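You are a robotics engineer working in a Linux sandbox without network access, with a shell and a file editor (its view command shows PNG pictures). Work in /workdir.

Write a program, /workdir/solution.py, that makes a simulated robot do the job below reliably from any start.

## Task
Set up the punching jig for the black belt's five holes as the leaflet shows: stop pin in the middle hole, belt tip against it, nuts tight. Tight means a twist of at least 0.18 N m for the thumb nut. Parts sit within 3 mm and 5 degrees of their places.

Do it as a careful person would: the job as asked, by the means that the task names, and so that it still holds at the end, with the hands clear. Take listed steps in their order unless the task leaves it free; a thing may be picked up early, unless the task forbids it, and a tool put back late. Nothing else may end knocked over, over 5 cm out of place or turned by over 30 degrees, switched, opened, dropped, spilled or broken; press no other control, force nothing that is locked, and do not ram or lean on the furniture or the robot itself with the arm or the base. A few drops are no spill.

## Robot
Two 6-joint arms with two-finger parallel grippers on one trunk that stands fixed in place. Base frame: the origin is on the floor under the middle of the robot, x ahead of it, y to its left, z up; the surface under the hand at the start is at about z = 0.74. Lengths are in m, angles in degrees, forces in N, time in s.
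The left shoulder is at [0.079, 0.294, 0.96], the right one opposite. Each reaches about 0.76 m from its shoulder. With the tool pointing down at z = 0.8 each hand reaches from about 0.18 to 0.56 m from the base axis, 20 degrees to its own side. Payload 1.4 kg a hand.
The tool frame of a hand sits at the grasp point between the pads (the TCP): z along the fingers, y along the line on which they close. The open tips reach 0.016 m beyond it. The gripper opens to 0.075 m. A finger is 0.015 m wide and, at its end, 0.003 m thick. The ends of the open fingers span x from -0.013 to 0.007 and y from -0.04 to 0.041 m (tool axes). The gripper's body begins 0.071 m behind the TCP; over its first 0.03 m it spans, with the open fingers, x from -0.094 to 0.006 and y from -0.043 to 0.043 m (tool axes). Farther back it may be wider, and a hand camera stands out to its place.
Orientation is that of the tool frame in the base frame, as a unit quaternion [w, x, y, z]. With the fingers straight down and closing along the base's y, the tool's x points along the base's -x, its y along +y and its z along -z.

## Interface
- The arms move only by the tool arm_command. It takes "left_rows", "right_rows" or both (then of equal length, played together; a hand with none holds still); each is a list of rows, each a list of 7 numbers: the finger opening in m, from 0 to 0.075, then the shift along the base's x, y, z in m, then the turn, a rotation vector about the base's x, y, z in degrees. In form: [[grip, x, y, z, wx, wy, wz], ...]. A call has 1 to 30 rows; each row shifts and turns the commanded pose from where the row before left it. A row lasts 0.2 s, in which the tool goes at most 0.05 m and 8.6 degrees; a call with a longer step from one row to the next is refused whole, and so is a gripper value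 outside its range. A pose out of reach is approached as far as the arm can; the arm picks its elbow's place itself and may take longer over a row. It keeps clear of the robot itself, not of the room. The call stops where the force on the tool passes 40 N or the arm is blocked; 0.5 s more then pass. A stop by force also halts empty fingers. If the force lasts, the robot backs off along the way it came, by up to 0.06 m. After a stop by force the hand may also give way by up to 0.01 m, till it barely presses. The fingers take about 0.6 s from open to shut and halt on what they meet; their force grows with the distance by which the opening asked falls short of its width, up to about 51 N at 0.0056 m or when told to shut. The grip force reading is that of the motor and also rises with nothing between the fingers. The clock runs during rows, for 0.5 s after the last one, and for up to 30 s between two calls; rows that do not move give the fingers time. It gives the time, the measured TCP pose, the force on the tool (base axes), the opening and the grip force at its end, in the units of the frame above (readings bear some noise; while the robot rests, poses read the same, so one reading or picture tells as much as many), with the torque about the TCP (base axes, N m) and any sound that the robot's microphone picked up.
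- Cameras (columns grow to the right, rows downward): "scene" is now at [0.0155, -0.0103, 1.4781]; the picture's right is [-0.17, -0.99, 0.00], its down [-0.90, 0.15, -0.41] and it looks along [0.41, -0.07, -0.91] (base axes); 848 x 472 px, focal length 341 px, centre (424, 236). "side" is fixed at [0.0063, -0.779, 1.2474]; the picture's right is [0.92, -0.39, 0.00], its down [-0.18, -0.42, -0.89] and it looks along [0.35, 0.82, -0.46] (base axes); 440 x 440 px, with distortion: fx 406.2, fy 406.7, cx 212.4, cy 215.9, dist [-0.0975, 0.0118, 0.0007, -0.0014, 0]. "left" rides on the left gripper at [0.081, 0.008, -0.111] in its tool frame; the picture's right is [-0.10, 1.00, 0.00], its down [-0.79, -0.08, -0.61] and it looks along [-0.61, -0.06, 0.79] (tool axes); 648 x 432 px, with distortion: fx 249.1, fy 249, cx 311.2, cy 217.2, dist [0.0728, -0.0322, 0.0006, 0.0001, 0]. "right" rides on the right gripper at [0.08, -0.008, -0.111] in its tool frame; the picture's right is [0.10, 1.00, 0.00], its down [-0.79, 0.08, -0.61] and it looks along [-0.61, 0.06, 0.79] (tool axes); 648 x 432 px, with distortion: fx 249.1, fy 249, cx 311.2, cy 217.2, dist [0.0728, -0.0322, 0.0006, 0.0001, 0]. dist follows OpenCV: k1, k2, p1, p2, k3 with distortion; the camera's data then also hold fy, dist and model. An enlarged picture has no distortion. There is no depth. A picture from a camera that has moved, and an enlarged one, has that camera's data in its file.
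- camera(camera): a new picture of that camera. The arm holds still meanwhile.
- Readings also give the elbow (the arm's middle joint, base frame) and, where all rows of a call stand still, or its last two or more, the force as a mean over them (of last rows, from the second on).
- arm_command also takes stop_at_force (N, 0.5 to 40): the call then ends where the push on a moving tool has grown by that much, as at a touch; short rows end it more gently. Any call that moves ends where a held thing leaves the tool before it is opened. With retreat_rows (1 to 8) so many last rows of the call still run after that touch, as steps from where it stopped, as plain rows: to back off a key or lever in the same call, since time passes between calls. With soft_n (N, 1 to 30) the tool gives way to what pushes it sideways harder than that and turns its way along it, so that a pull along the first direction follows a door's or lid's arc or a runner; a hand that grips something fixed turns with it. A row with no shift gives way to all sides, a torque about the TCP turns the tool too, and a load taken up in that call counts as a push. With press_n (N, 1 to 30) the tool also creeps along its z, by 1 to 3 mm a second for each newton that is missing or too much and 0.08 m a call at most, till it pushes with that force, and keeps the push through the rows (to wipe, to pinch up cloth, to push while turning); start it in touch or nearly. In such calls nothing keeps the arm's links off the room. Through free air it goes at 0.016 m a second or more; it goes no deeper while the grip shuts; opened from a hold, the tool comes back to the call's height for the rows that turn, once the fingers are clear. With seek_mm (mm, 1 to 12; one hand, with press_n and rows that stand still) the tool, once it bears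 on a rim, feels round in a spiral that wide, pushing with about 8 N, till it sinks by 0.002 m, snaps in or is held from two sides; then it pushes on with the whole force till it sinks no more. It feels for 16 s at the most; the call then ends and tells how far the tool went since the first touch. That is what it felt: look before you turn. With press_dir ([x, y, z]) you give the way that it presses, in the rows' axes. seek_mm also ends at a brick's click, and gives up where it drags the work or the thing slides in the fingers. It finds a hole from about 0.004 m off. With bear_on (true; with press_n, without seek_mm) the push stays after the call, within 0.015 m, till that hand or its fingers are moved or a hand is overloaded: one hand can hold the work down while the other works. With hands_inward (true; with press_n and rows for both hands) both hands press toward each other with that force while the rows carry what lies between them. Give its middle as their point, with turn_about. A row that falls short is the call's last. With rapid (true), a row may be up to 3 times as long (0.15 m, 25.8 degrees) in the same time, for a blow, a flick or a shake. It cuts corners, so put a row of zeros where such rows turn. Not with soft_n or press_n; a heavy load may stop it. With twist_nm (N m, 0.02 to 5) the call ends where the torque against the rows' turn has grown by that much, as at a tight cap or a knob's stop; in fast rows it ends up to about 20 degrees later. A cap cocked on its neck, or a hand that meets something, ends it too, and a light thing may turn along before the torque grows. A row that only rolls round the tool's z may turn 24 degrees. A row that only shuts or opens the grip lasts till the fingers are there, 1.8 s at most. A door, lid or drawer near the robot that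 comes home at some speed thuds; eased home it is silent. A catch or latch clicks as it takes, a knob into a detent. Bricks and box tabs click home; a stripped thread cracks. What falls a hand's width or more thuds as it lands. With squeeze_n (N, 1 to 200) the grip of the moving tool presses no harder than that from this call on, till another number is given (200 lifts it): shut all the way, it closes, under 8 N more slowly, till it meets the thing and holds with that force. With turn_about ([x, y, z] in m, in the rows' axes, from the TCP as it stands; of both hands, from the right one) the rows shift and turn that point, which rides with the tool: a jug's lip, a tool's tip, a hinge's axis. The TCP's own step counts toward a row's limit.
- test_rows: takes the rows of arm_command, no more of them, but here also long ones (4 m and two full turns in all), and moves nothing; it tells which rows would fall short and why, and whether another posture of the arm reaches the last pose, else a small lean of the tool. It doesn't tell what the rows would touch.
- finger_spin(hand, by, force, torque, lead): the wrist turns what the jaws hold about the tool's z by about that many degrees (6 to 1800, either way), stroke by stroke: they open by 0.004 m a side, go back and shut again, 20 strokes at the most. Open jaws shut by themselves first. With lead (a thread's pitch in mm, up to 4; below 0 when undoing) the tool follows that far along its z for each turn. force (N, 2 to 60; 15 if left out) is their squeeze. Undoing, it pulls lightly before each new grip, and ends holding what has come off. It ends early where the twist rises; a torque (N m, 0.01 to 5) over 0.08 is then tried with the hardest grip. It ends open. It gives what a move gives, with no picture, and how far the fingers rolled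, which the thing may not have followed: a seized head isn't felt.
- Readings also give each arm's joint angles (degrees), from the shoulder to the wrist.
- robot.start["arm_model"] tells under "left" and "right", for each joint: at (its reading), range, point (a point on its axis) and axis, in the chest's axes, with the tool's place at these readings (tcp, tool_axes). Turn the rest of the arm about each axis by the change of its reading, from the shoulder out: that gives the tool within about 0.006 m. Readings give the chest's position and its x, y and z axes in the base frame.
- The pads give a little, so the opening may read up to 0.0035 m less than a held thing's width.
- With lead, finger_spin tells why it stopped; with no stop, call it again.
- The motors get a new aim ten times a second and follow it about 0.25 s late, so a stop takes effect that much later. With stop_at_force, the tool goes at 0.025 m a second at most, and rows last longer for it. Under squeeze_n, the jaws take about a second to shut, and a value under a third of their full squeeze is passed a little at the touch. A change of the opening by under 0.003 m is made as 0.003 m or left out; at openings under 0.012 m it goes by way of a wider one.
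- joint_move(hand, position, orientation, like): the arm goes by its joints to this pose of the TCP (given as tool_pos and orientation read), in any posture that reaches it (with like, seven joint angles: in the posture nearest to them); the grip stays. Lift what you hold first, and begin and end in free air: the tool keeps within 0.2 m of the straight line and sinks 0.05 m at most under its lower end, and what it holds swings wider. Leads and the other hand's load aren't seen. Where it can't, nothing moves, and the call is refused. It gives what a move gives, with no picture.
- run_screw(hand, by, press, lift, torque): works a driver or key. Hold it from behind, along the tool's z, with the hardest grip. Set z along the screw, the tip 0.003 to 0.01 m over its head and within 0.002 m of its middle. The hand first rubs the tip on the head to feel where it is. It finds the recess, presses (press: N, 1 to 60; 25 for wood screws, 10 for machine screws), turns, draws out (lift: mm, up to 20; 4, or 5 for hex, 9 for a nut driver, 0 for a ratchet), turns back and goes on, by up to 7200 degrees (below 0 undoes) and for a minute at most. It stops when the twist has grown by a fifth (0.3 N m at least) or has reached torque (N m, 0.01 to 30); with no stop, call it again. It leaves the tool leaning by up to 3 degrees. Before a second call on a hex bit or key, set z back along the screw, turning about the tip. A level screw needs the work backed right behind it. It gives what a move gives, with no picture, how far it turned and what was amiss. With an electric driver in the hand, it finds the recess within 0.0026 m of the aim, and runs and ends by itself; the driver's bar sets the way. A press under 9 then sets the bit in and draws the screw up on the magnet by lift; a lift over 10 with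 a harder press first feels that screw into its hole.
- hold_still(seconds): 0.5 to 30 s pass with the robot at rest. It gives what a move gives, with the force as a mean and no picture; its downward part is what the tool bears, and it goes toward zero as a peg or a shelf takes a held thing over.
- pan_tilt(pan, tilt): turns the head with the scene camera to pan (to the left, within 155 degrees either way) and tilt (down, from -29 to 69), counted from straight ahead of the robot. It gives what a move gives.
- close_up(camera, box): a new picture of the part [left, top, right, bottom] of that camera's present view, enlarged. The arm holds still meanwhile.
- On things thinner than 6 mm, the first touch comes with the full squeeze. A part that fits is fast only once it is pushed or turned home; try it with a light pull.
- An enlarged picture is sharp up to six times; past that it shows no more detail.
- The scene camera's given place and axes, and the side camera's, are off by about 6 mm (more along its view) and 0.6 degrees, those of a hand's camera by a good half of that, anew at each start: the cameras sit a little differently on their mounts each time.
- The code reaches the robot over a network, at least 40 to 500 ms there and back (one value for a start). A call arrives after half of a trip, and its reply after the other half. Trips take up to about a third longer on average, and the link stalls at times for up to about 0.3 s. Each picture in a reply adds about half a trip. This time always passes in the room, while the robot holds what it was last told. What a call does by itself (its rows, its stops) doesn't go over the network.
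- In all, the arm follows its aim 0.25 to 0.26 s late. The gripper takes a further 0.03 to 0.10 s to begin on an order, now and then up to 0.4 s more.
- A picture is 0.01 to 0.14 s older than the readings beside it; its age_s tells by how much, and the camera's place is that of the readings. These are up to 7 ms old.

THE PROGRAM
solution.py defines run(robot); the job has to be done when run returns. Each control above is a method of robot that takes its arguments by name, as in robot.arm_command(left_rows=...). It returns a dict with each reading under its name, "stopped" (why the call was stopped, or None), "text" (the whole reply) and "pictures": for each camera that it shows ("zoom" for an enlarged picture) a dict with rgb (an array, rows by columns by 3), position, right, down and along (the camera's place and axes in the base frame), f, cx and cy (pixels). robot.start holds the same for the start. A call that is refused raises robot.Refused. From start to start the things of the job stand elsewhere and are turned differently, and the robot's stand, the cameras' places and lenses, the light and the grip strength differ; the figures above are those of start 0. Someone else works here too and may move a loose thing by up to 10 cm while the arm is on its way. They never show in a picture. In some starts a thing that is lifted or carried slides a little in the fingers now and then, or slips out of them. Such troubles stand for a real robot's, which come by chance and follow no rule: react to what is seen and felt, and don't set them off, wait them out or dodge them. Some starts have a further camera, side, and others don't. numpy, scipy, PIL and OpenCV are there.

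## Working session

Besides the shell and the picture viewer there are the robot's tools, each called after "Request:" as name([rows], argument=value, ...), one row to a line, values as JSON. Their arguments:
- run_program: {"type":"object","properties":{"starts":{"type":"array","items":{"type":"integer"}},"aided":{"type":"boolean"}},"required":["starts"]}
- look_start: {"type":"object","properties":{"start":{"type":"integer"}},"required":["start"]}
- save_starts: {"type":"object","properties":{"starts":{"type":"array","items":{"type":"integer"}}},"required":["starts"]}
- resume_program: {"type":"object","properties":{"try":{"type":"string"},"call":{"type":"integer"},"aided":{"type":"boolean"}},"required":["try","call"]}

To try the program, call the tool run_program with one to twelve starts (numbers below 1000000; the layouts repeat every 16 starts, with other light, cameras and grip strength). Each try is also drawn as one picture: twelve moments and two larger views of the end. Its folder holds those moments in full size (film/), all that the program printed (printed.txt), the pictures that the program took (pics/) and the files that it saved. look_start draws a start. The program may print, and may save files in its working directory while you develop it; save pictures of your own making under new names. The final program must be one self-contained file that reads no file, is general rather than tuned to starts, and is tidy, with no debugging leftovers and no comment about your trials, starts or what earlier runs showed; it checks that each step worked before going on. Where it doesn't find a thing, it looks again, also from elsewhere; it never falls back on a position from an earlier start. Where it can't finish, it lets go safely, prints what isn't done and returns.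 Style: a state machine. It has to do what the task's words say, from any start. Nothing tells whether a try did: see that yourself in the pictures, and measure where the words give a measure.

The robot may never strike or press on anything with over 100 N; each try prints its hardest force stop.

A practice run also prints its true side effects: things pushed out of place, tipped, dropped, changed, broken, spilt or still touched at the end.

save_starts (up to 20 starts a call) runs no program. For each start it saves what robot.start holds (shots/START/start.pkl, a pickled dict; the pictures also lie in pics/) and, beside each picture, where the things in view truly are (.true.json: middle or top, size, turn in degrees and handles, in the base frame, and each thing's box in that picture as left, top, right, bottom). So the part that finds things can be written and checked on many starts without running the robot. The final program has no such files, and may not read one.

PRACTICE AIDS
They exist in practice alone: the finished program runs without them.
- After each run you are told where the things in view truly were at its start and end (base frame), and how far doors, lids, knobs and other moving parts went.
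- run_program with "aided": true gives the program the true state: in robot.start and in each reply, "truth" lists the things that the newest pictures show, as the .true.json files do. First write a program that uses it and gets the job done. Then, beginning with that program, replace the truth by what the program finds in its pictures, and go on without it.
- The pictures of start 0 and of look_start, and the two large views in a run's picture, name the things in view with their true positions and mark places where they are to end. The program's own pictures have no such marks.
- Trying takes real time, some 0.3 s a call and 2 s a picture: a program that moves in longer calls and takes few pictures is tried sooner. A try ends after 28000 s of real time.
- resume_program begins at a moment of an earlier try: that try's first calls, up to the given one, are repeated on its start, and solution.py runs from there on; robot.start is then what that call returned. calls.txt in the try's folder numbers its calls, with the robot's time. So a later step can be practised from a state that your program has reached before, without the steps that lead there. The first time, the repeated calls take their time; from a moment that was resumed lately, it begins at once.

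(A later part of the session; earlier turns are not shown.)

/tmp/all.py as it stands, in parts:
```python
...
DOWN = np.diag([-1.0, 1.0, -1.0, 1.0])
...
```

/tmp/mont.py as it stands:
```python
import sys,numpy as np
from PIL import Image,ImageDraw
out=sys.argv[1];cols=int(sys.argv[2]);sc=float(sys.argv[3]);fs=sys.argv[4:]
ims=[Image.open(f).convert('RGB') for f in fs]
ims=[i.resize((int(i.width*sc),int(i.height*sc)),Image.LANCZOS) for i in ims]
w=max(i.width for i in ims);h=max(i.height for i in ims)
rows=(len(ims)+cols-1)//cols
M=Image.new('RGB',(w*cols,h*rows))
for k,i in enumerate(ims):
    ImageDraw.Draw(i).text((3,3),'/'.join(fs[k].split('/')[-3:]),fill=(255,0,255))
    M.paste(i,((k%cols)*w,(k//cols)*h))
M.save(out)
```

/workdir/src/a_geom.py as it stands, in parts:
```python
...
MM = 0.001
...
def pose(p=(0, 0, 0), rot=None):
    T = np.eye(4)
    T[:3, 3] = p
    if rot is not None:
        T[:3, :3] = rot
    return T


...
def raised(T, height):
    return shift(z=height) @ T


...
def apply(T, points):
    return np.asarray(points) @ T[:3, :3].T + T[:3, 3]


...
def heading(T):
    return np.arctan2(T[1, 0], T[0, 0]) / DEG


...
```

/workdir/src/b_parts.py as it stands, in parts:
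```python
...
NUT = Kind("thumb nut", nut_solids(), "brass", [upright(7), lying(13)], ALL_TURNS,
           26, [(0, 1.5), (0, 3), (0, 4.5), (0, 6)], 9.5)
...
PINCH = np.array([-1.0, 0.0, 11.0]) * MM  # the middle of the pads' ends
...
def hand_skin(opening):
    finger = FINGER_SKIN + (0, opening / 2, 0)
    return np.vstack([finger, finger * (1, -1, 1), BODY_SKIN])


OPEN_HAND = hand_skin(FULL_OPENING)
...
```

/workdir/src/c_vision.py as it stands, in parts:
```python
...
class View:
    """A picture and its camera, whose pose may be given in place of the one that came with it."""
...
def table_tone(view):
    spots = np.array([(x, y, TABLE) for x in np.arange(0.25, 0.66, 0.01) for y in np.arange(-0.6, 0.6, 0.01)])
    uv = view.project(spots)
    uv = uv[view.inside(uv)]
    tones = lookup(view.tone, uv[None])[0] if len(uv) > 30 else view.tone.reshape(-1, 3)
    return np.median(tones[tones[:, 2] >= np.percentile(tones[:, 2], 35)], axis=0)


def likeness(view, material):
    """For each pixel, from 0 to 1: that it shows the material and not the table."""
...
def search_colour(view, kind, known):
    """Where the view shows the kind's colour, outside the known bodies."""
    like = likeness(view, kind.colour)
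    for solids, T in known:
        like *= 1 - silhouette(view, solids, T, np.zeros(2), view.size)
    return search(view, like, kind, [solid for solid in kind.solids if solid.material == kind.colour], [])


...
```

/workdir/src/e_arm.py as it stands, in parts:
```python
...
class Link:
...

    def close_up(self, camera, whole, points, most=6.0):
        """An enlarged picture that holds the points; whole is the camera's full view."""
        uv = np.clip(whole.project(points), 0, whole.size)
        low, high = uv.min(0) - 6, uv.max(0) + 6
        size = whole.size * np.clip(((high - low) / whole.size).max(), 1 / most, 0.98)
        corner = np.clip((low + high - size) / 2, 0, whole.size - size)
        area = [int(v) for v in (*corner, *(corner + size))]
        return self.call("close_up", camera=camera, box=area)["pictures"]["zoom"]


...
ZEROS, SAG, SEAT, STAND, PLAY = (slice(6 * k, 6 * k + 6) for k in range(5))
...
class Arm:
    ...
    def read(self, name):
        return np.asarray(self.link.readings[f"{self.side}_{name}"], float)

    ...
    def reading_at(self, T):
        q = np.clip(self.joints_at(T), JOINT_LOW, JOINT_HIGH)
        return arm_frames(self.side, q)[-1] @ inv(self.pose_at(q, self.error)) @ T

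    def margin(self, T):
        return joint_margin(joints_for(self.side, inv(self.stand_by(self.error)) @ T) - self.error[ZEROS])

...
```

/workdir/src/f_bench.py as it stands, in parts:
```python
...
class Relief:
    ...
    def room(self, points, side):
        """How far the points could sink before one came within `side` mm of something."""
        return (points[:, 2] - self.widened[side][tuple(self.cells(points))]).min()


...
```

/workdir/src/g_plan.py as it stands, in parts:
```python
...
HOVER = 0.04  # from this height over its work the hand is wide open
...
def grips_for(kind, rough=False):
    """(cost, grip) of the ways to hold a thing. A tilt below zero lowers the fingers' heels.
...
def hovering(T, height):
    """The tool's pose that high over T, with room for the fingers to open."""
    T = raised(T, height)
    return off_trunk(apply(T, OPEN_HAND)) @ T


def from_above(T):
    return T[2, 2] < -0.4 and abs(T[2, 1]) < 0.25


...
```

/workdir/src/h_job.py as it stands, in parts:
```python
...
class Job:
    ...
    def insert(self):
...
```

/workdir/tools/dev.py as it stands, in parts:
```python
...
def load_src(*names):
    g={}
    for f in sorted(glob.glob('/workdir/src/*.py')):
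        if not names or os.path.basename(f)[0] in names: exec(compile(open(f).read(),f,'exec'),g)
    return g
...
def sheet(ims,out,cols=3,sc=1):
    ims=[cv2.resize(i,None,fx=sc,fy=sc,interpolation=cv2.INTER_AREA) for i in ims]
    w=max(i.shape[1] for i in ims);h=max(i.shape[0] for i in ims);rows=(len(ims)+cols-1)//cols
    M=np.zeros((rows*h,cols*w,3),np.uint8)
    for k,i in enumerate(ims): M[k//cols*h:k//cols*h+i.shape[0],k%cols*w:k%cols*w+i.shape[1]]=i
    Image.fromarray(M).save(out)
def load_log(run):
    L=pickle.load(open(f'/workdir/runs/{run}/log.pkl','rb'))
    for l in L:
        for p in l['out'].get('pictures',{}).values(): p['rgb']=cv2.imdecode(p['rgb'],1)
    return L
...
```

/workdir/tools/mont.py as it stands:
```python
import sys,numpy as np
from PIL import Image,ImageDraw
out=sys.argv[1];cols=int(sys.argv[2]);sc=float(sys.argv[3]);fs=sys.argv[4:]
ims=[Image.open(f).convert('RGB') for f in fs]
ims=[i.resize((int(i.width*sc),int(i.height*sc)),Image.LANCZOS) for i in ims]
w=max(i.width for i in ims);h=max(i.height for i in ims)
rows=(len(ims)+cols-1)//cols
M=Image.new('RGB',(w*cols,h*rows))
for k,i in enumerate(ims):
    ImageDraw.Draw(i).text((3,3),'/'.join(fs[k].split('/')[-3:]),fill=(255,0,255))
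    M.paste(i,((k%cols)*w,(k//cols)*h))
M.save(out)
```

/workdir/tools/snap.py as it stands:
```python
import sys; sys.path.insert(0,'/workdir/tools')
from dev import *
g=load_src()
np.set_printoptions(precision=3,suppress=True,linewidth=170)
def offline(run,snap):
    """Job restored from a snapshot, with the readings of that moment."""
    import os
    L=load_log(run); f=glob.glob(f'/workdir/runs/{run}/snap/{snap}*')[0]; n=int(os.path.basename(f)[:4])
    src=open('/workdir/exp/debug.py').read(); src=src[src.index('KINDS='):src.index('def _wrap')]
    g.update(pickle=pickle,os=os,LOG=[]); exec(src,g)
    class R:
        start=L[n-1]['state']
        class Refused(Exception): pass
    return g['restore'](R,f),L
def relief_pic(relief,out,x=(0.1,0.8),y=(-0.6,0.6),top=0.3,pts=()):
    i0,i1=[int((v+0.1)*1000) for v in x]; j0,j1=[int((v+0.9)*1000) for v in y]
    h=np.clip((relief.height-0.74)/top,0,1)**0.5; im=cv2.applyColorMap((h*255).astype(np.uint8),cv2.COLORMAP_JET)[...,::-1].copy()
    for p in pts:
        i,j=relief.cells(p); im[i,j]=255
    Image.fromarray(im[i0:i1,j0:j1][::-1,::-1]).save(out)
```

```bash
cd /workdir && cat > /tmp/p2.py <<'E'
import sys,re; sys.path.insert(0,'/workdir/tools')
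from snap import *
globals().update(g)
for run,snap in (('027_start116','0455_plan'),('027_start122','0508_plan'),('027_start126','0526_plan'),('018_start4',None),('018_start10',None)):
    if snap is None:
        T=open(f'/workdir/runs/{run}/debug.txt').read().split('\n'); i=[k for k,l in enumerate(T) if 'approach thumb nut' in l][-1]; print(run,*T[i-2:i+4],sep='\n   '); continue
    j,L=offline(run,snap); t=next(t for t in j.bench.things if not t.done); arm=j.arms[1]
    print(run,t.pose[:3,3],'stand',arm.error[STAND],'zeros',arm.error[ZEROS])
    relief=j.bench.relief(t)
    for cost,grip in grips_for(NUT,True):
        tilt=np.degrees(np.arctan2(-grip[2,0],-grip[2,2])); pz=apply(grip,PINCH)[2]*1e3
        if pz not in (3,) and abs(pz-3)>.01 and abs(pz-6)>.01: continue
        row=''
        for k,turned in enumerate(NUT.turns):
            T=t.pose@turned@grip
            if not from_above(T): row+='a'; continue
            if min(arm.margin(T),arm.margin(raised(T,HOVER)))<3: row+='m'; continue
            if relief.room(apply(T,hand_skin(0.033)),1)<=1.2*MM: row+='x'; continue
            if relief.room(apply(hovering(T,HOVER),OPEN_HAND),6)<3*MM: row+='h'; continue
            row+='O'
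        print('   %4.0f %.1f'%(tilt,pz),row)
E
python /tmp/p2.py
```

```text
027_start116 [ 0.172 -0.164  0.747] stand [ -7.785 -10.774   0.355  -0.042  -0.047  -0.044] zeros [-0.524 -0.825  0.056 -0.988 -0.45  -2.337]
     -0 3.0 xxxxxxxxxxxmmmmmmmmmxxxx
    -10 3.0 xxxxxxxxxxxmmmmmmmmmmxxx
     10 3.0 xxxxxxxxxxxxmmmmmmmmxxxx
    -20 3.0 xxxxxxxxxxxmmmmmmmmmxxxx
     20 3.0 mmmmmmmmmxxmmmmmmmmmmxxm
    -30 3.0 xxxxxxxxxxxxmmmmmmmmxxxx
     30 3.0 mmmmmmmmmxmmmmmmmmmmmxxm
    -35 3.0 xxxxxxxxxxxxmmmmmmmmxxxx
     38 3.0 mmmmmmmmmxmmmmmmmmmmmmxm
    -43 3.0 xxxxxxxxxxxxmmmmmmmmxxxx
     45 3.0 mmmmmmmmxmmmmmmmmmmmmmxm
    -52 3.0 xxxxxxxxxxxxmmmmmmmxxxxx
     52 3.0 mmmmmmmmmmmmmmmmmmmmmmmx
     60 3.0 mmmmmmmmmmmmmmmmmmmmmmmm
     90 3.0 aaaaaaaaaaaaaaaaaaaaaaaa
    -90 3.0 aaaaaaaaaaaaaaaaaaaaaaaa
    135 3.0 aaaaaaaaaaaaaaaaaaaaaaaa
   -135 3.0 aaaaaaaaaaaaaaaaaaaaaaaa
     -0 6.0 xxxxxxxxxxxmmmmmmmmmxxxx
    -10 6.0 xxxxxxxxxxxmmmmmmmmmmxxx
     10 6.0 xxxxxxxxxxxxmmmmmmmmxxxx
    -20 6.0 xxxxxxxxxxxmmmmmmmmmxxxx
     20 6.0 mmmmmmmmxxxmmmmmmmmmmxxm
    -30 6.0 xxxxxxxxxxxxmmmmmmmmxxxx
     30 6.0 mmmmmmmmmxmmmmmmmmmmmxxm
    -35 6.0 xxxxxxxxxxxxmmmmmmmmxxxx
     38 6.0 mmmmmmmmxxmmmmmmmmmmmmxm
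    -43 6.0 xxxxxxxxxxxxmmmmmmmmxxxx
     45 6.0 mmmmmmmmxmmmmmmmmmmmmmxm
    -52 6.0 xxxxxxxxxxxxmmmmmmmxxxxx
     52 6.0 mmmmmmmmmmmmmmmmmmmmmmmx
     60 6.0 mmmmmmmmmmmmmmmmmmmmmmmm
     90 6.0 aaaaaaaaaaaaaaaaaaaaaaaa
    -90 6.0 aaaaaaaaaaaaaaaaaaaaaaaa
    135 6.0 aaaaaaaaaaaaaaaaaaaaaaaa
   -135 6.0 aaaaaaaaaaaaaaaaaaaaaaaa
027_start122 [ 0.197 -0.228  0.753] stand [-5.027 -1.413  3.13  -0.024 -0.036  0.034] zeros [ 0.314 -1.102  0.372 -3.116  0.991 -1.425]
     -0 3.0 aaaaaaaaaaaaaaaaaaaaaaaa
    -10 3.0 aaaaaaaaaaaaaaaaaaaaaaaa
     10 3.0 aaaaaaaaaaaaaaaaaaaaaaaa
    -20 3.0 aaaaaaaaaaaaaaaaaaaaaaaa
     20 3.0 aaaaaaaaaaaaaaaaaaaaaaaa
    -30 3.0 aaaaaaaaaaaamaaaaaaaaaaa
     30 3.0 maaaaaaaaaaaaaaaaaaaaaaa
    -35 3.0 aaaaaaaaaaaamaaaaaaaaaaa
     38 3.0 maaaaaaaaaaaaaaaaaaaaaaa
    -43 3.0 aaaaaaaaaaaamaaaaaaaaaaa
     45 3.0 maaaaaaaaaaaaaaaaaaaaaaa
    -52 3.0 aaaaaaaaaaaamaaaaaaaaaaa
     52 3.0 maaaaaaaaaaaaaaaaaaaaaaa
     60 3.0 maaaaaaaaaaaaaaaaaaaaaaa
     90 3.0 maaaaaaaaaaaaaaaaaaaaaaa
    -90 3.0 aaaaaaaaaaaaxaaaaaaaaaaa
    135 3.0 maaaaaaaaaaaaaaaaaaaaaaa
   -135 3.0 aaaaaaaaaaaaxaaaaaaaaaaa
     -0 6.0 aaaaaaaaaaaaaaaaaaaaaaaa
    -10 6.0 aaaaaaaaaaaaaaaaaaaaaaaa
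     10 6.0 aaaaaaaaaaaaaaaaaaaaaaaa
    -20 6.0 aaaaaaaaaaaaaaaaaaaaaaaa
     20 6.0 aaaaaaaaaaaaaaaaaaaaaaaa
    -30 6.0 aaaaaaaaaaaamaaaaaaaaaaa
     30 6.0 maaaaaaaaaaaaaaaaaaaaaaa
    -35 6.0 aaaaaaaaaaaamaaaaaaaaaaa
     38 6.0 maaaaaaaaaaaaaaaaaaaaaaa
    -43 6.0 aaaaaaaaaaaamaaaaaaaaaaa
     45 6.0 maaaaaaaaaaaaaaaaaaaaaaa
    -52 6.0 aaaaaaaaaaaamaaaaaaaaaaa
     52 6.0 maaaaaaaaaaaaaaaaaaaaaaa
     60 6.0 maaaaaaaaaaaaaaaaaaaaaaa
     90 6.0 maaaaaaaaaaaaaaaaaaaaaaa
    -90 6.0 aaaaaaaaaaaaxaaaaaaaaaaa
    135 6.0 maaaaaaaaaaaaaaaaaaaaaaa
   -135 6.0 aaaaaaaaaaaaxaaaaaaaaaaa
027_start126 [ 0.172 -0.268  0.747] stand [12.603 -3.143 -2.454 -0.004 -0.04   0.032] zeros [-0.737 -0.14  -0.523  6.474  1.154 -0.774]
     -0 3.0 mmmmmmmmmmmmmmmmmmmmmmmm
    -10 3.0 xxxxmmmmmmmmmmmmmmmmmmmx
     10 3.0 mmmmmmmmmmmmmmmmmmmmmmmm
    -20 3.0 xxxxxxxmmmmmmmmmmmmmmxxx
     20 3.0 mmmmmmmmmmmmmmmmmmmmmmmm
    -30 3.0 xxxxxxxxmmmmmmmmmmmxxxxx
     30 3.0 mmmmmmmmmmmmmmmmmmmmmmmm
    -35 3.0 xxxxxxxxxmmmmmmmmmmxxxxx
     38 3.0 mmmmmmmmmmmmmmmmmmmmmmmm
    -43 3.0 xxxxxxxxxxmmmmmmmmxxxxxx
     45 3.0 mmmmmmmmmmmmmmmmmmmmmmmm
    -52 3.0 xxxxxxxxxxmmmmmmmxxxxxxx
     52 3.0 mmmmmmmmmmmmmmmmmmmmmmmm
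     60 3.0 mmmmmmmmmmmmmmmmmmmmmmmm
     90 3.0 aaaaaaaaaaaaaaaaaaaaaaaa
    -90 3.0 aaaaaaaaaaaaaaaaaaaaaaaa
    135 3.0 aaaaaaaaaaaaaaaaaaaaaaaa
   -135 3.0 aaaaaaaaaaaaaaaaaaaaaaaa
     -0 6.0 mmmmmmmmmmmmmmmmmmmmmmmm
    -10 6.0 xxxxmmmmmmmmmmmmmmmmmmmx
     10 6.0 mmmmmmmmmmmmmmmmmmmmmmmm
    -20 6.0 xxxxxxxmmmmmmmmmmmmmmxxx
     20 6.0 mmmmmmmmmmmmmmmmmmmmmmmm
    -30 6.0 xxxxxxxxmmmmmmmmmmmxxxxx
     30 6.0 mmmmmmmmmmmmmmmmmmmmmmmm
    -35 6.0 xxxxxxxxxmmmmmmmmmmxxxxx
     38 6.0 mmmmmmmmmmmmmmmmmmmmmmmm
    -43 6.0 xxxxxxxxxxmmmmmmmmxxxxxx
     45 6.0 mmmmmmmmmmmmmmmmmmmmmmmm
    -52 6.0 xxxxxxxxxxmmmmmmmxxxxxxx
     52 6.0 mmmmmmmmmmmmmmmmmmmmmmmm
     60 6.0 mmmmmmmmmmmmmmmmmmmmmmmm
     90 6.0 aaaaaaaaaaaaaaaaaaaaaaaa
    -90 6.0 aaaaaaaaaaaaaaaaaaaaaaaa
    135 6.0 aaaaaaaaaaaaaaaaaaaaaaaa
   -135 6.0 aaaaaaaaaaaaaaaaaaaaaaaa
018_start4
   474 == plan thumb nut t=928
   476    plan right tilt -30 pinch [0. 0. 3.] open 0.04 final True [ 30.  40. 122.  44.  15. -27.] [ 53.  46.  91.  56. -27.  64.]
   476 == approach thumb nut t=928
   479   settle 1 calls, left [ 0.55 -1.13 -0.27  0.09  0.18  0.24]
   480   fit 197 H nut q0.63 237 [-1.52  0.35 -0.82 -0.02 -0.    0.  ]
   483   settle 3 calls, left [ 0.25 -0.43 -0.58 -0.13  0.21 -0.07]
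018_start10
   545 == plan thumb nut t=797
   547    plan right tilt -30 pinch [0. 0. 3.] open 0.04 final True [ 21.  40. 123.  47.   3.  -5.] [ 38.  47.  89.  63. -23.  48.]
   547 == approach thumb nut t=797
   550   settle 2 calls, left [ 0.05 -0.64  0.8   0.07 -0.    0.35]
   551   fit 207 H nut q0.56 222 [-1.25 -1.58  0.51  0.03  0.01 -0.  ]
   555   settle 4 calls, left [-0.72  0.63  0.41 -0.09 -0.1   0.05]
```

```bash
cd /workdir && cat > /tmp/p3.py <<'E'
import sys,re; sys.path.insert(0,'/workdir/tools')
from snap import *
globals().update(g)
np.set_printoptions(precision=1,suppress=True)
for d in sorted(glob.glob('/workdir/runs/027_*')+glob.glob('/workdir/runs/021_*')):
    run=os.path.basename(d)
    try: j,L=offline(run,sorted(os.listdir(d+'/snap'))[0][:4])
    except Exception as e: continue
    J=j.bench.jig[:3,3]; true=np.array([0.395+0.05*round((J[0]-0.395)/0.05),-0.02+0.05*round((J[1]+0.02)/0.05),0.74])
    out=[]
    for a in j.arms:
        T=pose(J+(0,0,0.08))@DOWN; out+=[(T-a.reading_at(T))[:3,3]*1e3,a.error[STAND][:3]]
    print(run,'jig err',(J-true)[:2]*1e3,'%.2f'%(heading(j.bench.jig)+90),'| tool-read, stand',*out)
E
python /tmp/p3.py; grep -n -A14 "302 *TROUBLE" runs/027_start122/debug.txt | cut -c1-200; grep -n "TROUBLE\|guesses thumb" runs/027_start122/debug.txt | cut -c1-200 | head -24
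```

```text
021_start100 jig err [13.1  2.4] -0.18 | tool-read, stand [11.8  0.4 -0.6] [ 8.4  3.  -0.2] [12.3  3.1 -1.5] [10.1  2.6 -0.3]
021_start101 jig err [-7.7  1.2] -0.05 | tool-read, stand [-11.8  -3.2  -1.7] [-16.    2.9  -0.1] [-5.1 -5.4  1. ] [0.6 5.3 0.1]
021_start102 jig err [-13.8  -7.2] -0.18 | tool-read, stand [-13.9  -0.8  -3.7] [-10.1  -7.1   1.6] [-13.9  -6.6   0.5] [-17.2  -7.3   1.5]
021_start103 jig err [-4.7  4.3] -0.43 | tool-read, stand [-3.4  5.5 -1.9] [-4.2  0.1 -0.5] [-2.9 -3.6  1.7] [ 0.8  3.  -0.1]
021_start104 jig err [ -5.7 -10.8] 0.25 | tool-read, stand [-10.3 -13.2  -2. ] [-16.1  -9.3   0.1] [ -4.3 -14.3  -2. ] [-0.9 -8.  -1.2]
021_start106 jig err [-0.5 -3.7] 0.56 | tool-read, stand [ 1.7  0.8 -4.6] [ 2.  -7.5  0.7] [-1.4  0.6  1.3] [-10.2 -10.3   2.4]
021_start109 jig err [6.1 6.2] 0.12 | tool-read, stand [ 4.5  7.1 -6.9] [11.7 -0.  -1.4] [ 4.3  8.7 -0.2] [-4.6  3.3  1.9]
021_start110 jig err [  3.  -11.6] -0.10 | tool-read, stand [  2.7 -13.6  -1.9] [  0.1 -10.2   0.6] [  8.2 -34.7  -1.2] [ 28.5 -13.1  -0.1]
021_start111 jig err [-5.4  0.1] -0.18 | tool-read, stand [-7.6 -1.7  1.2] [-10.2   0.6   0. ] [-4.  -2.9  0.5] [-1.3  4.5  0.4]
027_start113 jig err [-2.3  8.7] 0.44 | tool-read, stand [-2.3 10.3 -2.3] [-6.2  4.1  1.2] [-2.7 10.   0.6] [-4.8  6.7  0.6]
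027_start116 jig err [ -2.5 -12.6] -0.67 | tool-read, stand [ -3.9 -14.7  -1.3] [-3.9 -7.2  0.2] [ -3.5 -12.   -1.6] [ -7.4 -11.8  -0.3]
027_start118 jig err [-8.2 -4.7] 0.11 | tool-read, stand [-7.   2.3 -3. ] [-3.5 -5.7  1.4] [-8.9 -3.5  1.1] [-10.5  -7.    0.9]
027_start119 jig err [16.4 -6. ] 0.48 | tool-read, stand [17.  -5.  -2.2] [15.3 -9.5 -0. ] [ 17.2 -14.1  -1.4] [23.9 -6.7 -0.8]
027_start120 jig err [-2.  -1.9] -0.47 | tool-read, stand [-6.4 -4.2 -2.1] [-11.5   0.4   0.6] [-0.2 -5.  -2.7] [ 2.1  4.1 -1.8]
027_start122 jig err [4.1 4.8] 0.58 | tool-read, stand [ 6.9  9.1 -4.5] [ 6.6 -0.  -0.7] [2.6 9.4 1.6] [-4.9 -2.   3.3]
027_start123 jig err [ 0.9 -0.2] 0.63 | tool-read, stand [ 2.5  3.7 -0.3] [ 2.4 -6.   0.9] [  3.3 -12.8  -5.3] [18.3 -4.7 -1.9]
027_start125 jig err [-4.3 -3.5] 0.10 | tool-read, stand [-4.9 -1.4 -7.9] [ 4.6 -7.4 -3.3] [-5.3 -1.6 -0.7] [-14.2  -6.9   1.9]
027_start126 jig err [-12.4   1.6] -0.09 | tool-read, stand [-13.3  -0.6  -1.4] [-16.    2.8   0.9] [ -6.7 -21.   -1.4] [14.6 -2.1 -0.7]
027_start127 jig err [0.2 9.4] -0.13 | tool-read, stand [-1.6  8.2 -0.7] [-4.3  9.2  0.3] [ 3.5  5.1 -1.3] [ 9.1 12.  -0.7]
314:302    TROUBLE the thumb nut is not where it was
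315-302 == recover thumb nut t=460
316-305 == survey thumb nut t=465
317-307   settle 0 calls, left [ 0.69 -0.23 -0.11 -0.12 -0.16 -0.43]
318-310   fit 136 S bar q0.00 0 [0. 0. 0. 0. 0. 0.]
319-311   fit 137 S nut q0.15 197 [-2.74 -7.03 -0.25  0.02 -0.02  0.  ]
320-312   fit 138 S nut q0.07 188 [-0.86  0.4  -0.18 -0.    0.01  0.  ]
321-312   guesses thumb nut ['0.70@0.382,-0.455', '0.70@0.430,-0.055'] -> None
322-313   fit 139 S nut q0.76 180 [-0.27  0.76 -0.86  7.26  4.17  0.05]
323-313   guesses thumb nut ['0.57@0.381,-0.456', '0.56@0.326,-0.524', '0.56@0.381,-0.456', '0.56@0.328,-0.526', '0.55@0.380,-0.452'] -> [ 0.33 -0.52  0.75]
324-313 == plan thumb nut t=473
325-315    plan right tilt 90 pinch [0.  0.  1.5] open 0.04 final False [-43.  48.  90.  50.   2. -17.] [-10.  19. 139.  22.  -0. -80.]
326-315 == approach thumb nut t=473
327-317   settle 1 calls, left [ 0.62 -0.29  0.13 -0.16  0.1   0.26]
328-318   fit 140 H nut q0.40 273 [-2.33 -2.59  1.13  0.11  0.07 -3.03]
19:17   guesses thumb nut ['0.82@0.382,-0.455', '0.79@0.379,-0.452', '0.79@0.381,-0.455', '0.59@0.300,-0.737', '0.57@0.298,-0.737'] -> [ 0.38 -0.46  0.75]
32:19   guesses thumb nut ['0.59@0.300,-0.737', '0.57@0.298,-0.737', '0.55@0.298,-0.736', '0.55@0.405,-0.664', '0.55@0.298,-0.740'] -> None
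80:61   guesses thumb nut ['0.58@0.300,-0.737', '0.57@0.298,-0.737', '0.55@0.298,-0.735', '0.55@0.298,-0.740', '0.55@0.300,-0.741'] -> None
139:121   guesses thumb nut ['0.59@0.300,-0.739', '0.57@0.298,-0.737', '0.55@0.299,-0.740', '0.55@0.298,-0.736', '0.55@0.300,-0.741'] -> None
198:174   guesses thumb nut ['0.59@0.300,-0.739', '0.57@0.298,-0.737', '0.56@0.298,-0.736', '0.56@0.298,-0.740', '0.55@0.407,-0.665'] -> [ 0.2  -0.23  0.75]
314:302    TROUBLE the thumb nut is not where it was
321:312   guesses thumb nut ['0.70@0.382,-0.455', '0.70@0.430,-0.055'] -> None
323:313   guesses thumb nut ['0.57@0.381,-0.456', '0.56@0.326,-0.524', '0.56@0.381,-0.456', '0.56@0.328,-0.526', '0.55@0.380,-0.452'] -> [ 0.33 -0.52  0.75]
329:318    TROUBLE the thumb nut is not where it was
336:328   guesses thumb nut ['0.70@0.326,-0.523', '0.70@0.430,-0.055'] -> [ 0.33 -0.52  0.75]
342:333    TROUBLE the thumb nut is not where it was
349:343   guesses thumb nut ['0.70@0.326,-0.523', '0.70@0.430,-0.055'] -> [ 0.33 -0.52  0.75]
355:348    TROUBLE the thumb nut is not where it was
362:358   guesses thumb nut ['0.70@0.326,-0.523', '0.70@0.430,-0.055'] -> None
365:359   guesses thumb nut ['0.21@0.236,-0.745', '0.20@0.235,-0.741'] -> None
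368:360   guesses thumb nut ['0.81@0.328,-0.526', '0.78@0.328,-0.525', '0.78@0.325,-0.522', '0.59@0.300,-0.737', '0.57@0.298,-0.737'] -> [ 0.33 -0.53  0.75]
506:508    TROUBLE no way was found to take the thumb nut to its place
512:513   guesses thumb nut ['0.70@0.197,-0.228', '0.70@0.369,-0.175'] -> [ 0.2  -0.23  0.75]
514:513    TROUBLE no way was found to take the thumb nut to its place
520:518   guesses thumb nut ['0.70@0.197,-0.228', '0.70@0.369,-0.175'] -> [ 0.2  -0.23  0.75]
522:518    TROUBLE no way was found to take the thumb nut to its place
528:523   guesses thumb nut ['0.70@0.197,-0.227', '0.70@0.369,-0.175'] -> [ 0.2  -0.23  0.75]
530:523    TROUBLE no way was found to take the thumb nut to its place
536:528   guesses thumb nut ['0.70@0.197,-0.227', '0.70@0.369,-0.175'] -> [ 0.2  -0.23  0.75]
```

```bash
cd /workdir && ls runs/027_start122/fits | sed -n 20,60p | tr '\n' ' '; grep -n -B14 "198:\|174   guesses thumb" runs/027_start122/debug.txt | grep "fit" | tail -8 | cut -c1-100; python tools/mont.py /tmp/m.png 2 0.7 runs/027_start122/fits/139_nut.jpg runs/027_start122/fits/140_nut.jpg $(ls runs/027_start122/fits/*nut.jpg | tail -2)
```

```text
020_nut.jpg 021_nut.jpg 022_nut.jpg 023_bar.jpg 024_finger.jpg 025_jig.jpg 026_finger.jpg 027_jig.jpg 028_finger.jpg 029_jig.jpg 030_finger.jpg 031_jig.jpg 032_finger.jpg 033_jig.jpg 034_finger.jpg 035_jig.jpg 036_finger.jpg 037_jig.jpg 038_finger.jpg 039_jig.jpg 046_nut.jpg 047_nut.jpg 048_nut.jpg 049_nut.jpg 050_nut.jpg 051_nut.jpg 052_nut.jpg 053_nut.jpg 054_nut.jpg 055_nut.jpg 056_nut.jpg 057_nut.jpg 058_pad.jpg 059_pad.jpg 060_pad.jpg 061_jig.jpg 062_pad.jpg 063_jig.jpg 064_pad.jpg 065_jig.jpg 066_pad.jpg 190-172   fit 101 S nut q0.42 171 [ 0.71 -1.4   0.4   0.    0.    0.29]
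191-172   fit 102 S nut q0.33 181 [-2.56 -0.03 -0.34  0.01  0.01 -0.  ]
192-172   fit 103 S nut q0.37 179 [-0.67  1.93 -0.54  0.01 -0.01  0.  ]
193-172   fit 104 S nut q0.46 184 [-0.97  3.49 -0.95 -0.05 -0.01  0.24]
194-172   fit 105 S nut q0.39 179 [-0.09  4.41 -0.97  0.    0.   -2.43]
195-172   fit 106 S nut q0.34 136 [ 1.74 -4.6   1.22  0.01 -0.03 -0.89]
196-173   fit 107 S nut q0.51 109 [-0.38 -0.32 -0.07 -0.06 -0.06 -0.15]
197-174   fit 108 S nut q0.73 34 [-2.93  0.35 -0.23 -0.01  0.02  0.64]
```

View /tmp/m.png

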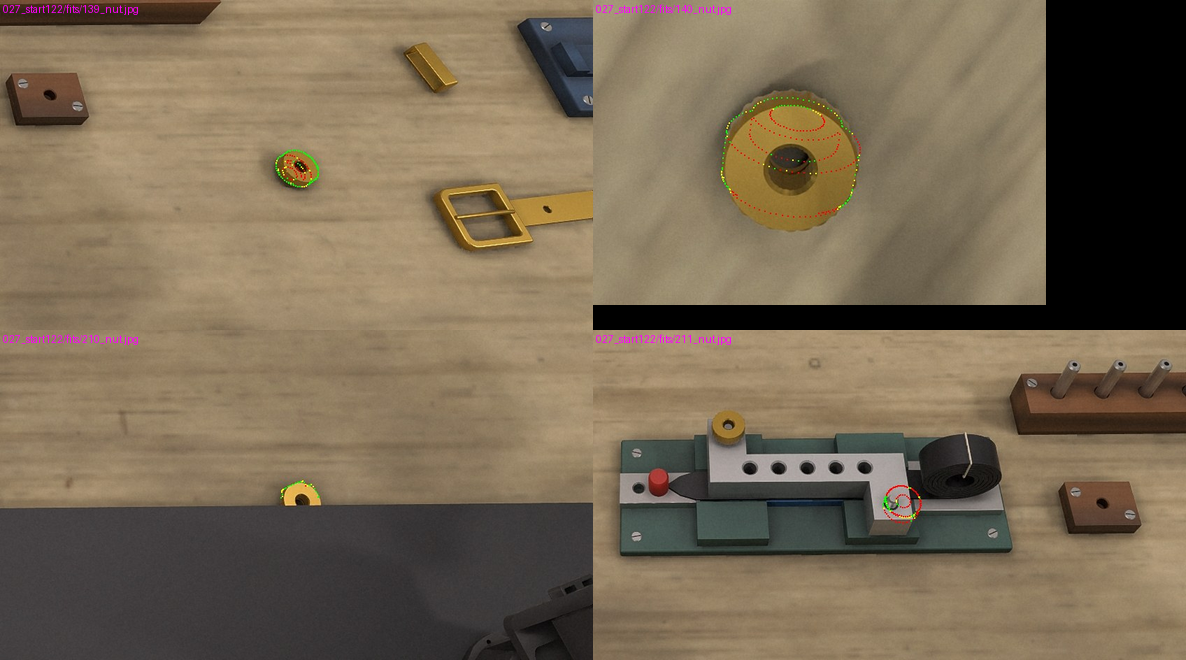

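```bash
cd /workdir && awk '$1>=526 && $1<=670' runs/027_start126/debug.txt | grep -v "fit" | cut -c1-170 | head -60; cat > /tmp/p4.py <<'E'
import sys,re; sys.path.insert(0,'/workdir/tools')
from dev import *
L=load_log('027_start126'); ims=[]
for l in L[514:566]:
    if l['name']=='close_up' and l['args']['camera']!='scene' and l['args']['box'][2]-l['args']['box'][0]>500:
        im=l['out']['pictures']['zoom']['rgb'].copy(); cv2.putText(im,str(l['n']),(5,25),0,1,(255,0,255),2); ims.append(im)
sheet(ims[:9],'/tmp/m.png',3,0.65)
E
python /tmp/p4.py
```

```text
526   guesses thumb nut ['0.80@0.172,-0.268', '0.79@0.174,-0.275', '0.78@0.172,-0.271', '0.35@0.277,-0.542', '0.35@0.280,-0.538'] -> [ 0.17 -0.27  0.75]
526 == plan thumb nut t=757
526    TROUBLE no way was found to take the thumb nut to its place
526 == recover thumb nut t=757
529 == survey thumb nut t=765
531   settle 0 calls, left [ 0.38 -0.42 -0.97 -0.13 -0.18 -0.23]
536   guesses thumb nut ['0.70@0.172,-0.268', '0.70@0.352,-0.078'] -> None
536   guesses thumb nut [] -> None
542   guesses thumb nut ['0.58@0.276,-0.641', '0.56@0.274,-0.640', '0.55@0.383,-0.564', '0.55@0.383,-0.567', '0.55@0.274,-0.639'] -> None
542 == plan thumb nut t=772
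542 == scout thumb nut t=772
544   settle 1 calls, left [ 1.2   0.93 -1.81  0.07 -0.03  0.11]
549   guesses thumb nut ['0.58@0.378,-0.584', '0.58@0.378,-0.584', '0.51@0.277,-0.661', '0.43@0.379,-0.587', '0.34@0.444,-0.410'] -> None
551   settle 1 calls, left [ 0.61 -0.04 -0.29  0.11  0.1  -0.06]
553   guesses thumb nut ['0.33@0.256,-0.541', '0.32@0.257,-0.531', '0.32@0.256,-0.532', '0.31@0.254,-0.531', '0.30@0.253,-0.535'] -> None
554   settle 0 calls, left [-0.1   0.21 -0.09 -0.05 -0.19  0.42]
557   guesses thumb nut ['0.52@0.278,-0.656', '0.31@0.442,-0.410', '0.30@0.444,-0.408'] -> None
558   settle 0 calls, left [-0.17 -0.03  1.59 -0.21  0.12  0.09]
559   guesses thumb nut [] -> None
561   settle 0 calls, left [ 0.2   0.25 -0.28 -0.22  0.15 -0.21]
563   settle 1 calls, left [ 0.74 -0.16  0.18 -0.05 -0.07  0.03]
564   guesses thumb nut [] -> None
565   settle 0 calls, left [-0.78  0.07  1.86  0.2  -0.07 -0.02]
569   guesses thumb nut ['0.74@0.415,0.432', '0.69@0.414,0.431', '0.53@0.416,0.431'] -> None
571   settle 0 calls, left [ 0.42 -0.2  -0.2   0.17 -0.2   0.31]
574   settle 2 calls, left [-0.35  0.08  1.29  0.04  0.16 -0.07]
578   guesses thumb nut ['0.57@0.384,-0.577', '0.56@0.385,-0.580', '0.56@0.399,-0.579', '0.55@0.384,-0.580', '0.54@0.386,-0.578'] -> None
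579   settle 0 calls, left [-0.28 -0.42 -0.15 -0.22  0.15 -0.16]
584   guesses thumb nut ['0.47@0.282,-0.640', '0.44@0.286,-0.626', '0.43@0.284,-0.624', '0.42@0.286,-0.623', '0.41@0.285,-0.627'] -> None
587   settle 1 calls, left [ 0.91  0.41  0.09  0.19 -0.1   0.23]
591   settle 2 calls, left [-0.97 -0.26  0.36 -0.13 -0.21  0.28]
596   guesses thumb nut ['0.48@0.293,-0.551', '0.48@0.290,-0.556', '0.46@0.290,-0.556', '0.46@0.268,-0.525', '0.46@0.388,-0.561'] -> None
598   settle 1 calls, left [-1.06  0.37 -1.27  0.06 -0.01 -0.17]
602   guesses thumb nut ['0.25@0.281,0.430', '0.24@0.281,0.426', '0.22@0.281,0.429'] -> None
604   settle 0 calls, left [-0.78 -0.29  1.49  0.06 -0.    0.31]
606   settle 1 calls, left [ 0.65  1.1   1.46  0.1  -0.02  0.08]
609   guesses thumb nut ['0.57@0.386,-0.585', '0.54@0.396,-0.577', '0.54@0.396,-0.574', '0.53@0.384,-0.580', '0.53@0.384,-0.583'] -> None
610   settle 0 calls, left [-1.38 -0.38  1.6  -0.35  0.39 -0.16]
615   guesses thumb nut ['0.39@0.684,-0.159', '0.39@0.684,-0.159', '0.30@0.691,-0.159', '0.24@0.634,-0.001', '0.24@0.636,-0.001'] -> None
617   settle 0 calls, left [ 1.9   0.01 -0.23 -0.07 -0.05  0.09]
619   settle 1 calls, left [ 0.44  0.91 -1.15  0.07  0.2  -0.04]
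621   guesses thumb nut ['0.22@0.631,-0.023', '0.21@0.629,-0.022'] -> None
622   settle 0 calls, left [ 1.07  0.59  0.77 -0.43 -0.19 -0.46]
625   guesses thumb nut ['0.52@0.413,0.436', '0.52@0.425,0.428', '0.51@0.420,0.496', '0.50@0.418,0.493', '0.48@0.425,0.433'] -> None
625    TROUBLE the thumb nut is not to be seen
625 == recover thumb nut t=900
628 == survey thumb nut t=906
631   settle 1 calls, left [ 0.54 -0.28 -1.35 -0.25  0.07  0.21]
636   guesses thumb nut ['0.70@0.172,-0.268', '0.70@0.352,-0.078'] -> None
637   guesses thumb nut ['0.39@0.239,-0.735', '0.38@0.240,-0.738', '0.25@0.239,-0.741'] -> None
645   guesses thumb nut ['0.58@0.276,-0.641', '0.56@0.274,-0.640', '0.55@0.397,-0.565', '0.55@0.276,-0.642', '0.55@0.274,-0.639'] -> None
645 == plan thumb nut t=912
645 == scout thumb nut t=912
647   settle 1 calls, left [ 1.72  0.02 -1.14 -0.21 -0.05 -0.2 ]
652   guesses thumb nut ['0.50@0.423,0.425', '0.49@0.426,0.429', '0.49@0.415,0.439', '0.48@0.420,0.496', '0.47@0.418,0.493'] -> None
655   settle 1 calls, left [-0.27 -1.2  -0.6   0.12 -0.1   0.06]
657   settle 1 calls, left [ 0.86 -1.3  -0.91  0.08  0.13 -0.2 ]
662   guesses thumb nut ['0.37@0.460,-0.280', '0.36@0.463,-0.279', '0.33@0.481,-0.246', '0.29@0.484,-0.245', '0.29@0.484,-0.244'] -> None
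663   settle 0 calls, left [-0.8   0.23 -0.59 -0.11 -0.03  0.24]
665   guesses thumb nut ['0.79@0.171,-0.267', '0.78@0.174,-0.272', '0.78@0.171,-0.270', '0.35@0.277,-0.541', '0.35@0.279,-0.536'] -> [ 0.17 -0.27  0.75]
```

View /tmp/m.png

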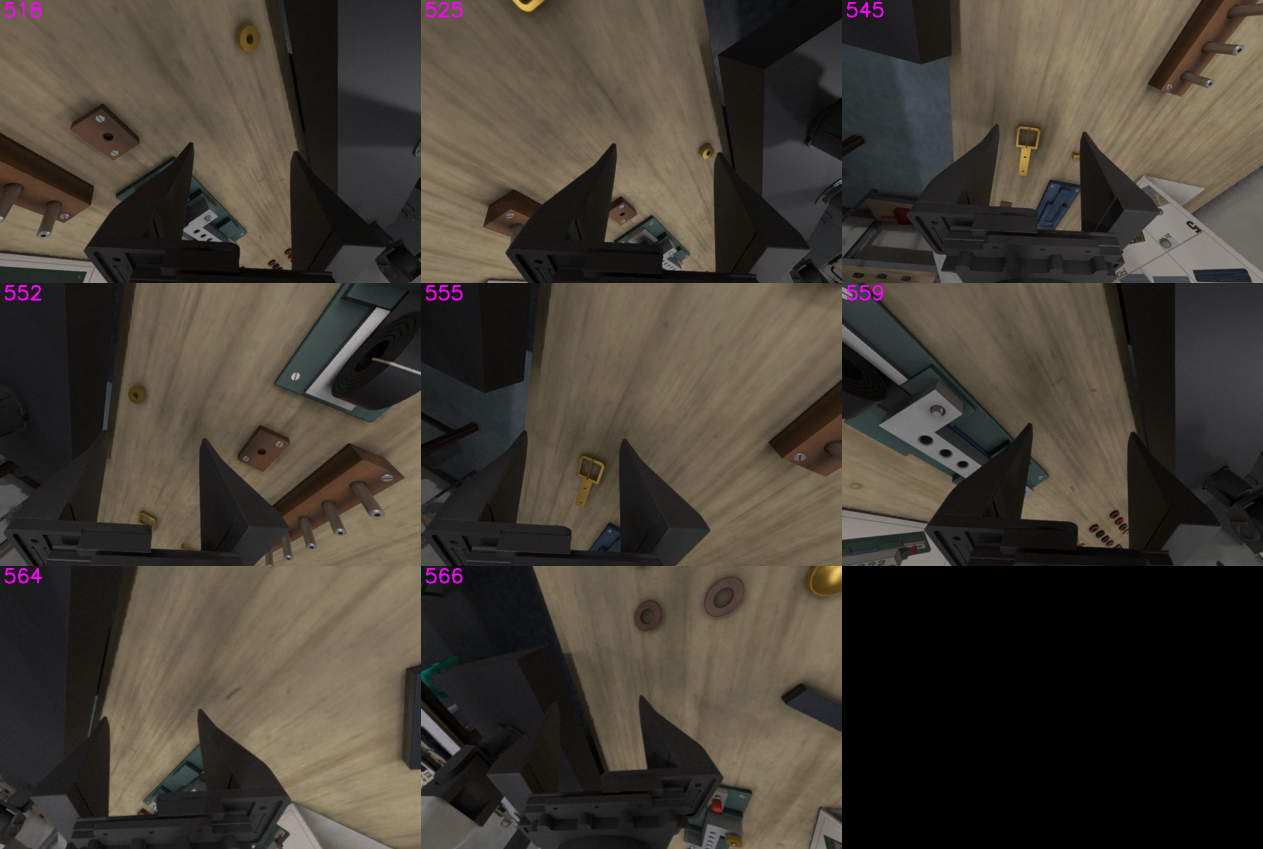

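```bash
cd /workdir && cat > /tmp/p5.py <<'E'
import sys,re; sys.path.insert(0,'/workdir/tools')
from dev import *
g=load_src(); globals().update(g); np.set_printoptions(precision=2,suppress=True)
L=load_log('027_start126'); ims=[]
for n,uv in ((518,(248/.65,37/.65)),(552,(137/.65,(394-283)/.65)),(525,((705-421)/.65,151/.65))):
    v=View(L[n-1]['out']['pictures']['zoom']); t=table_tone(v); u,w=int(uv[0]),int(uv[1])
    like=likeness(v,'brass'); print(n,t,v.size,v.f,v.eye)
    print((v.tone[w,u-14:u+15:4]-t).T, like[w,u-14:u+15:4])
    ims+=[v.rgb,np.dstack([(like*255).astype(np.uint8)]*3)]
    print([(round(s,2),T[:3,3]) for s,T in search_colour(v,NUT,[])][:6])
sheet(ims,'/tmp/m.png',2,0.7)
E
python /tmp/p5.py
```

```text
518 [4.64 0.11 0.26] [648 436] [295.5 295.5] [ 0.27 -0.33  0.98]
[[-0.75 -0.26 -0.3  -0.48 -1.24 -1.29 -0.42 -0.51]
 [ 0.2   0.1   0.13  0.08  0.14  0.19  0.08  0.13]
 [ 0.82  0.56  0.58  0.42  0.59  1.04  0.51  0.65]] [0.93 0.95 0.95 0.92 0.85 0.78 0.93 0.95]
[(0.8, array([ 0.21, -0.26,  0.75])), (0.73, array([ 0.21, -0.26,  0.75])), (0.71, array([ 0.21, -0.26,  0.75])), (0.25, array([ 0.52, -0.18,  0.75])), (0.26, array([ 0.51, -0.18,  0.75])), (0.28, array([ 0.51, -0.18,  0.75]))]
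552 [4.64 0.11 0.26] [648 436] [280.1 280.1] [ 0.28 -0.13  0.99]
[[-0.1  -0.68 -0.51 -1.44 -0.52 -0.58 -0.6  -0.53]
 [ 0.01  0.13  0.12  0.2   0.04  0.15  0.13  0.06]
 [ 0.05  0.62  0.43  1.08  0.45  0.67  0.64  0.15]] [0.04 0.94 0.93 0.63 0.93 0.95 0.94 0.43]
[(0.78, array([ 0.21, -0.25,  0.75])), (0.76, array([ 0.21, -0.25,  0.75])), (0.77, array([ 0.21, -0.25,  0.75])), (0.28, array([ 0.41, -0.27,  0.75])), (0.29, array([ 0.41, -0.27,  0.75])), (0.29, array([ 0.41, -0.27,  0.75]))]
525 [4.7  0.1  0.25] [648 436] [298.3 298.3] [ 0.27 -0.54  0.99]
[[ 0.01 -0.22 -0.76 -0.83  0.09 -0.63 -0.64 -0.51]
 [ 0.    0.02  0.16  0.21  0.07  0.1   0.12  0.07]
 [ 0.01 -0.05  0.6   1.13  0.41  0.6   0.54  0.32]] [0.01 0.01 0.93 0.78 0.91 0.94 0.93 0.81]
[(0.24, array([ 0.31, -0.56,  0.75])), (0.38, array([ 0.3 , -0.56,  0.75])), (0.38, array([ 0.31, -0.55,  0.75])), (0.74, array([ 0.2 , -0.31,  0.75])), (0.7, array([ 0.2 , -0.31,  0.75])), (0.73, array([ 0.2 , -0.31,  0.75]))]
```

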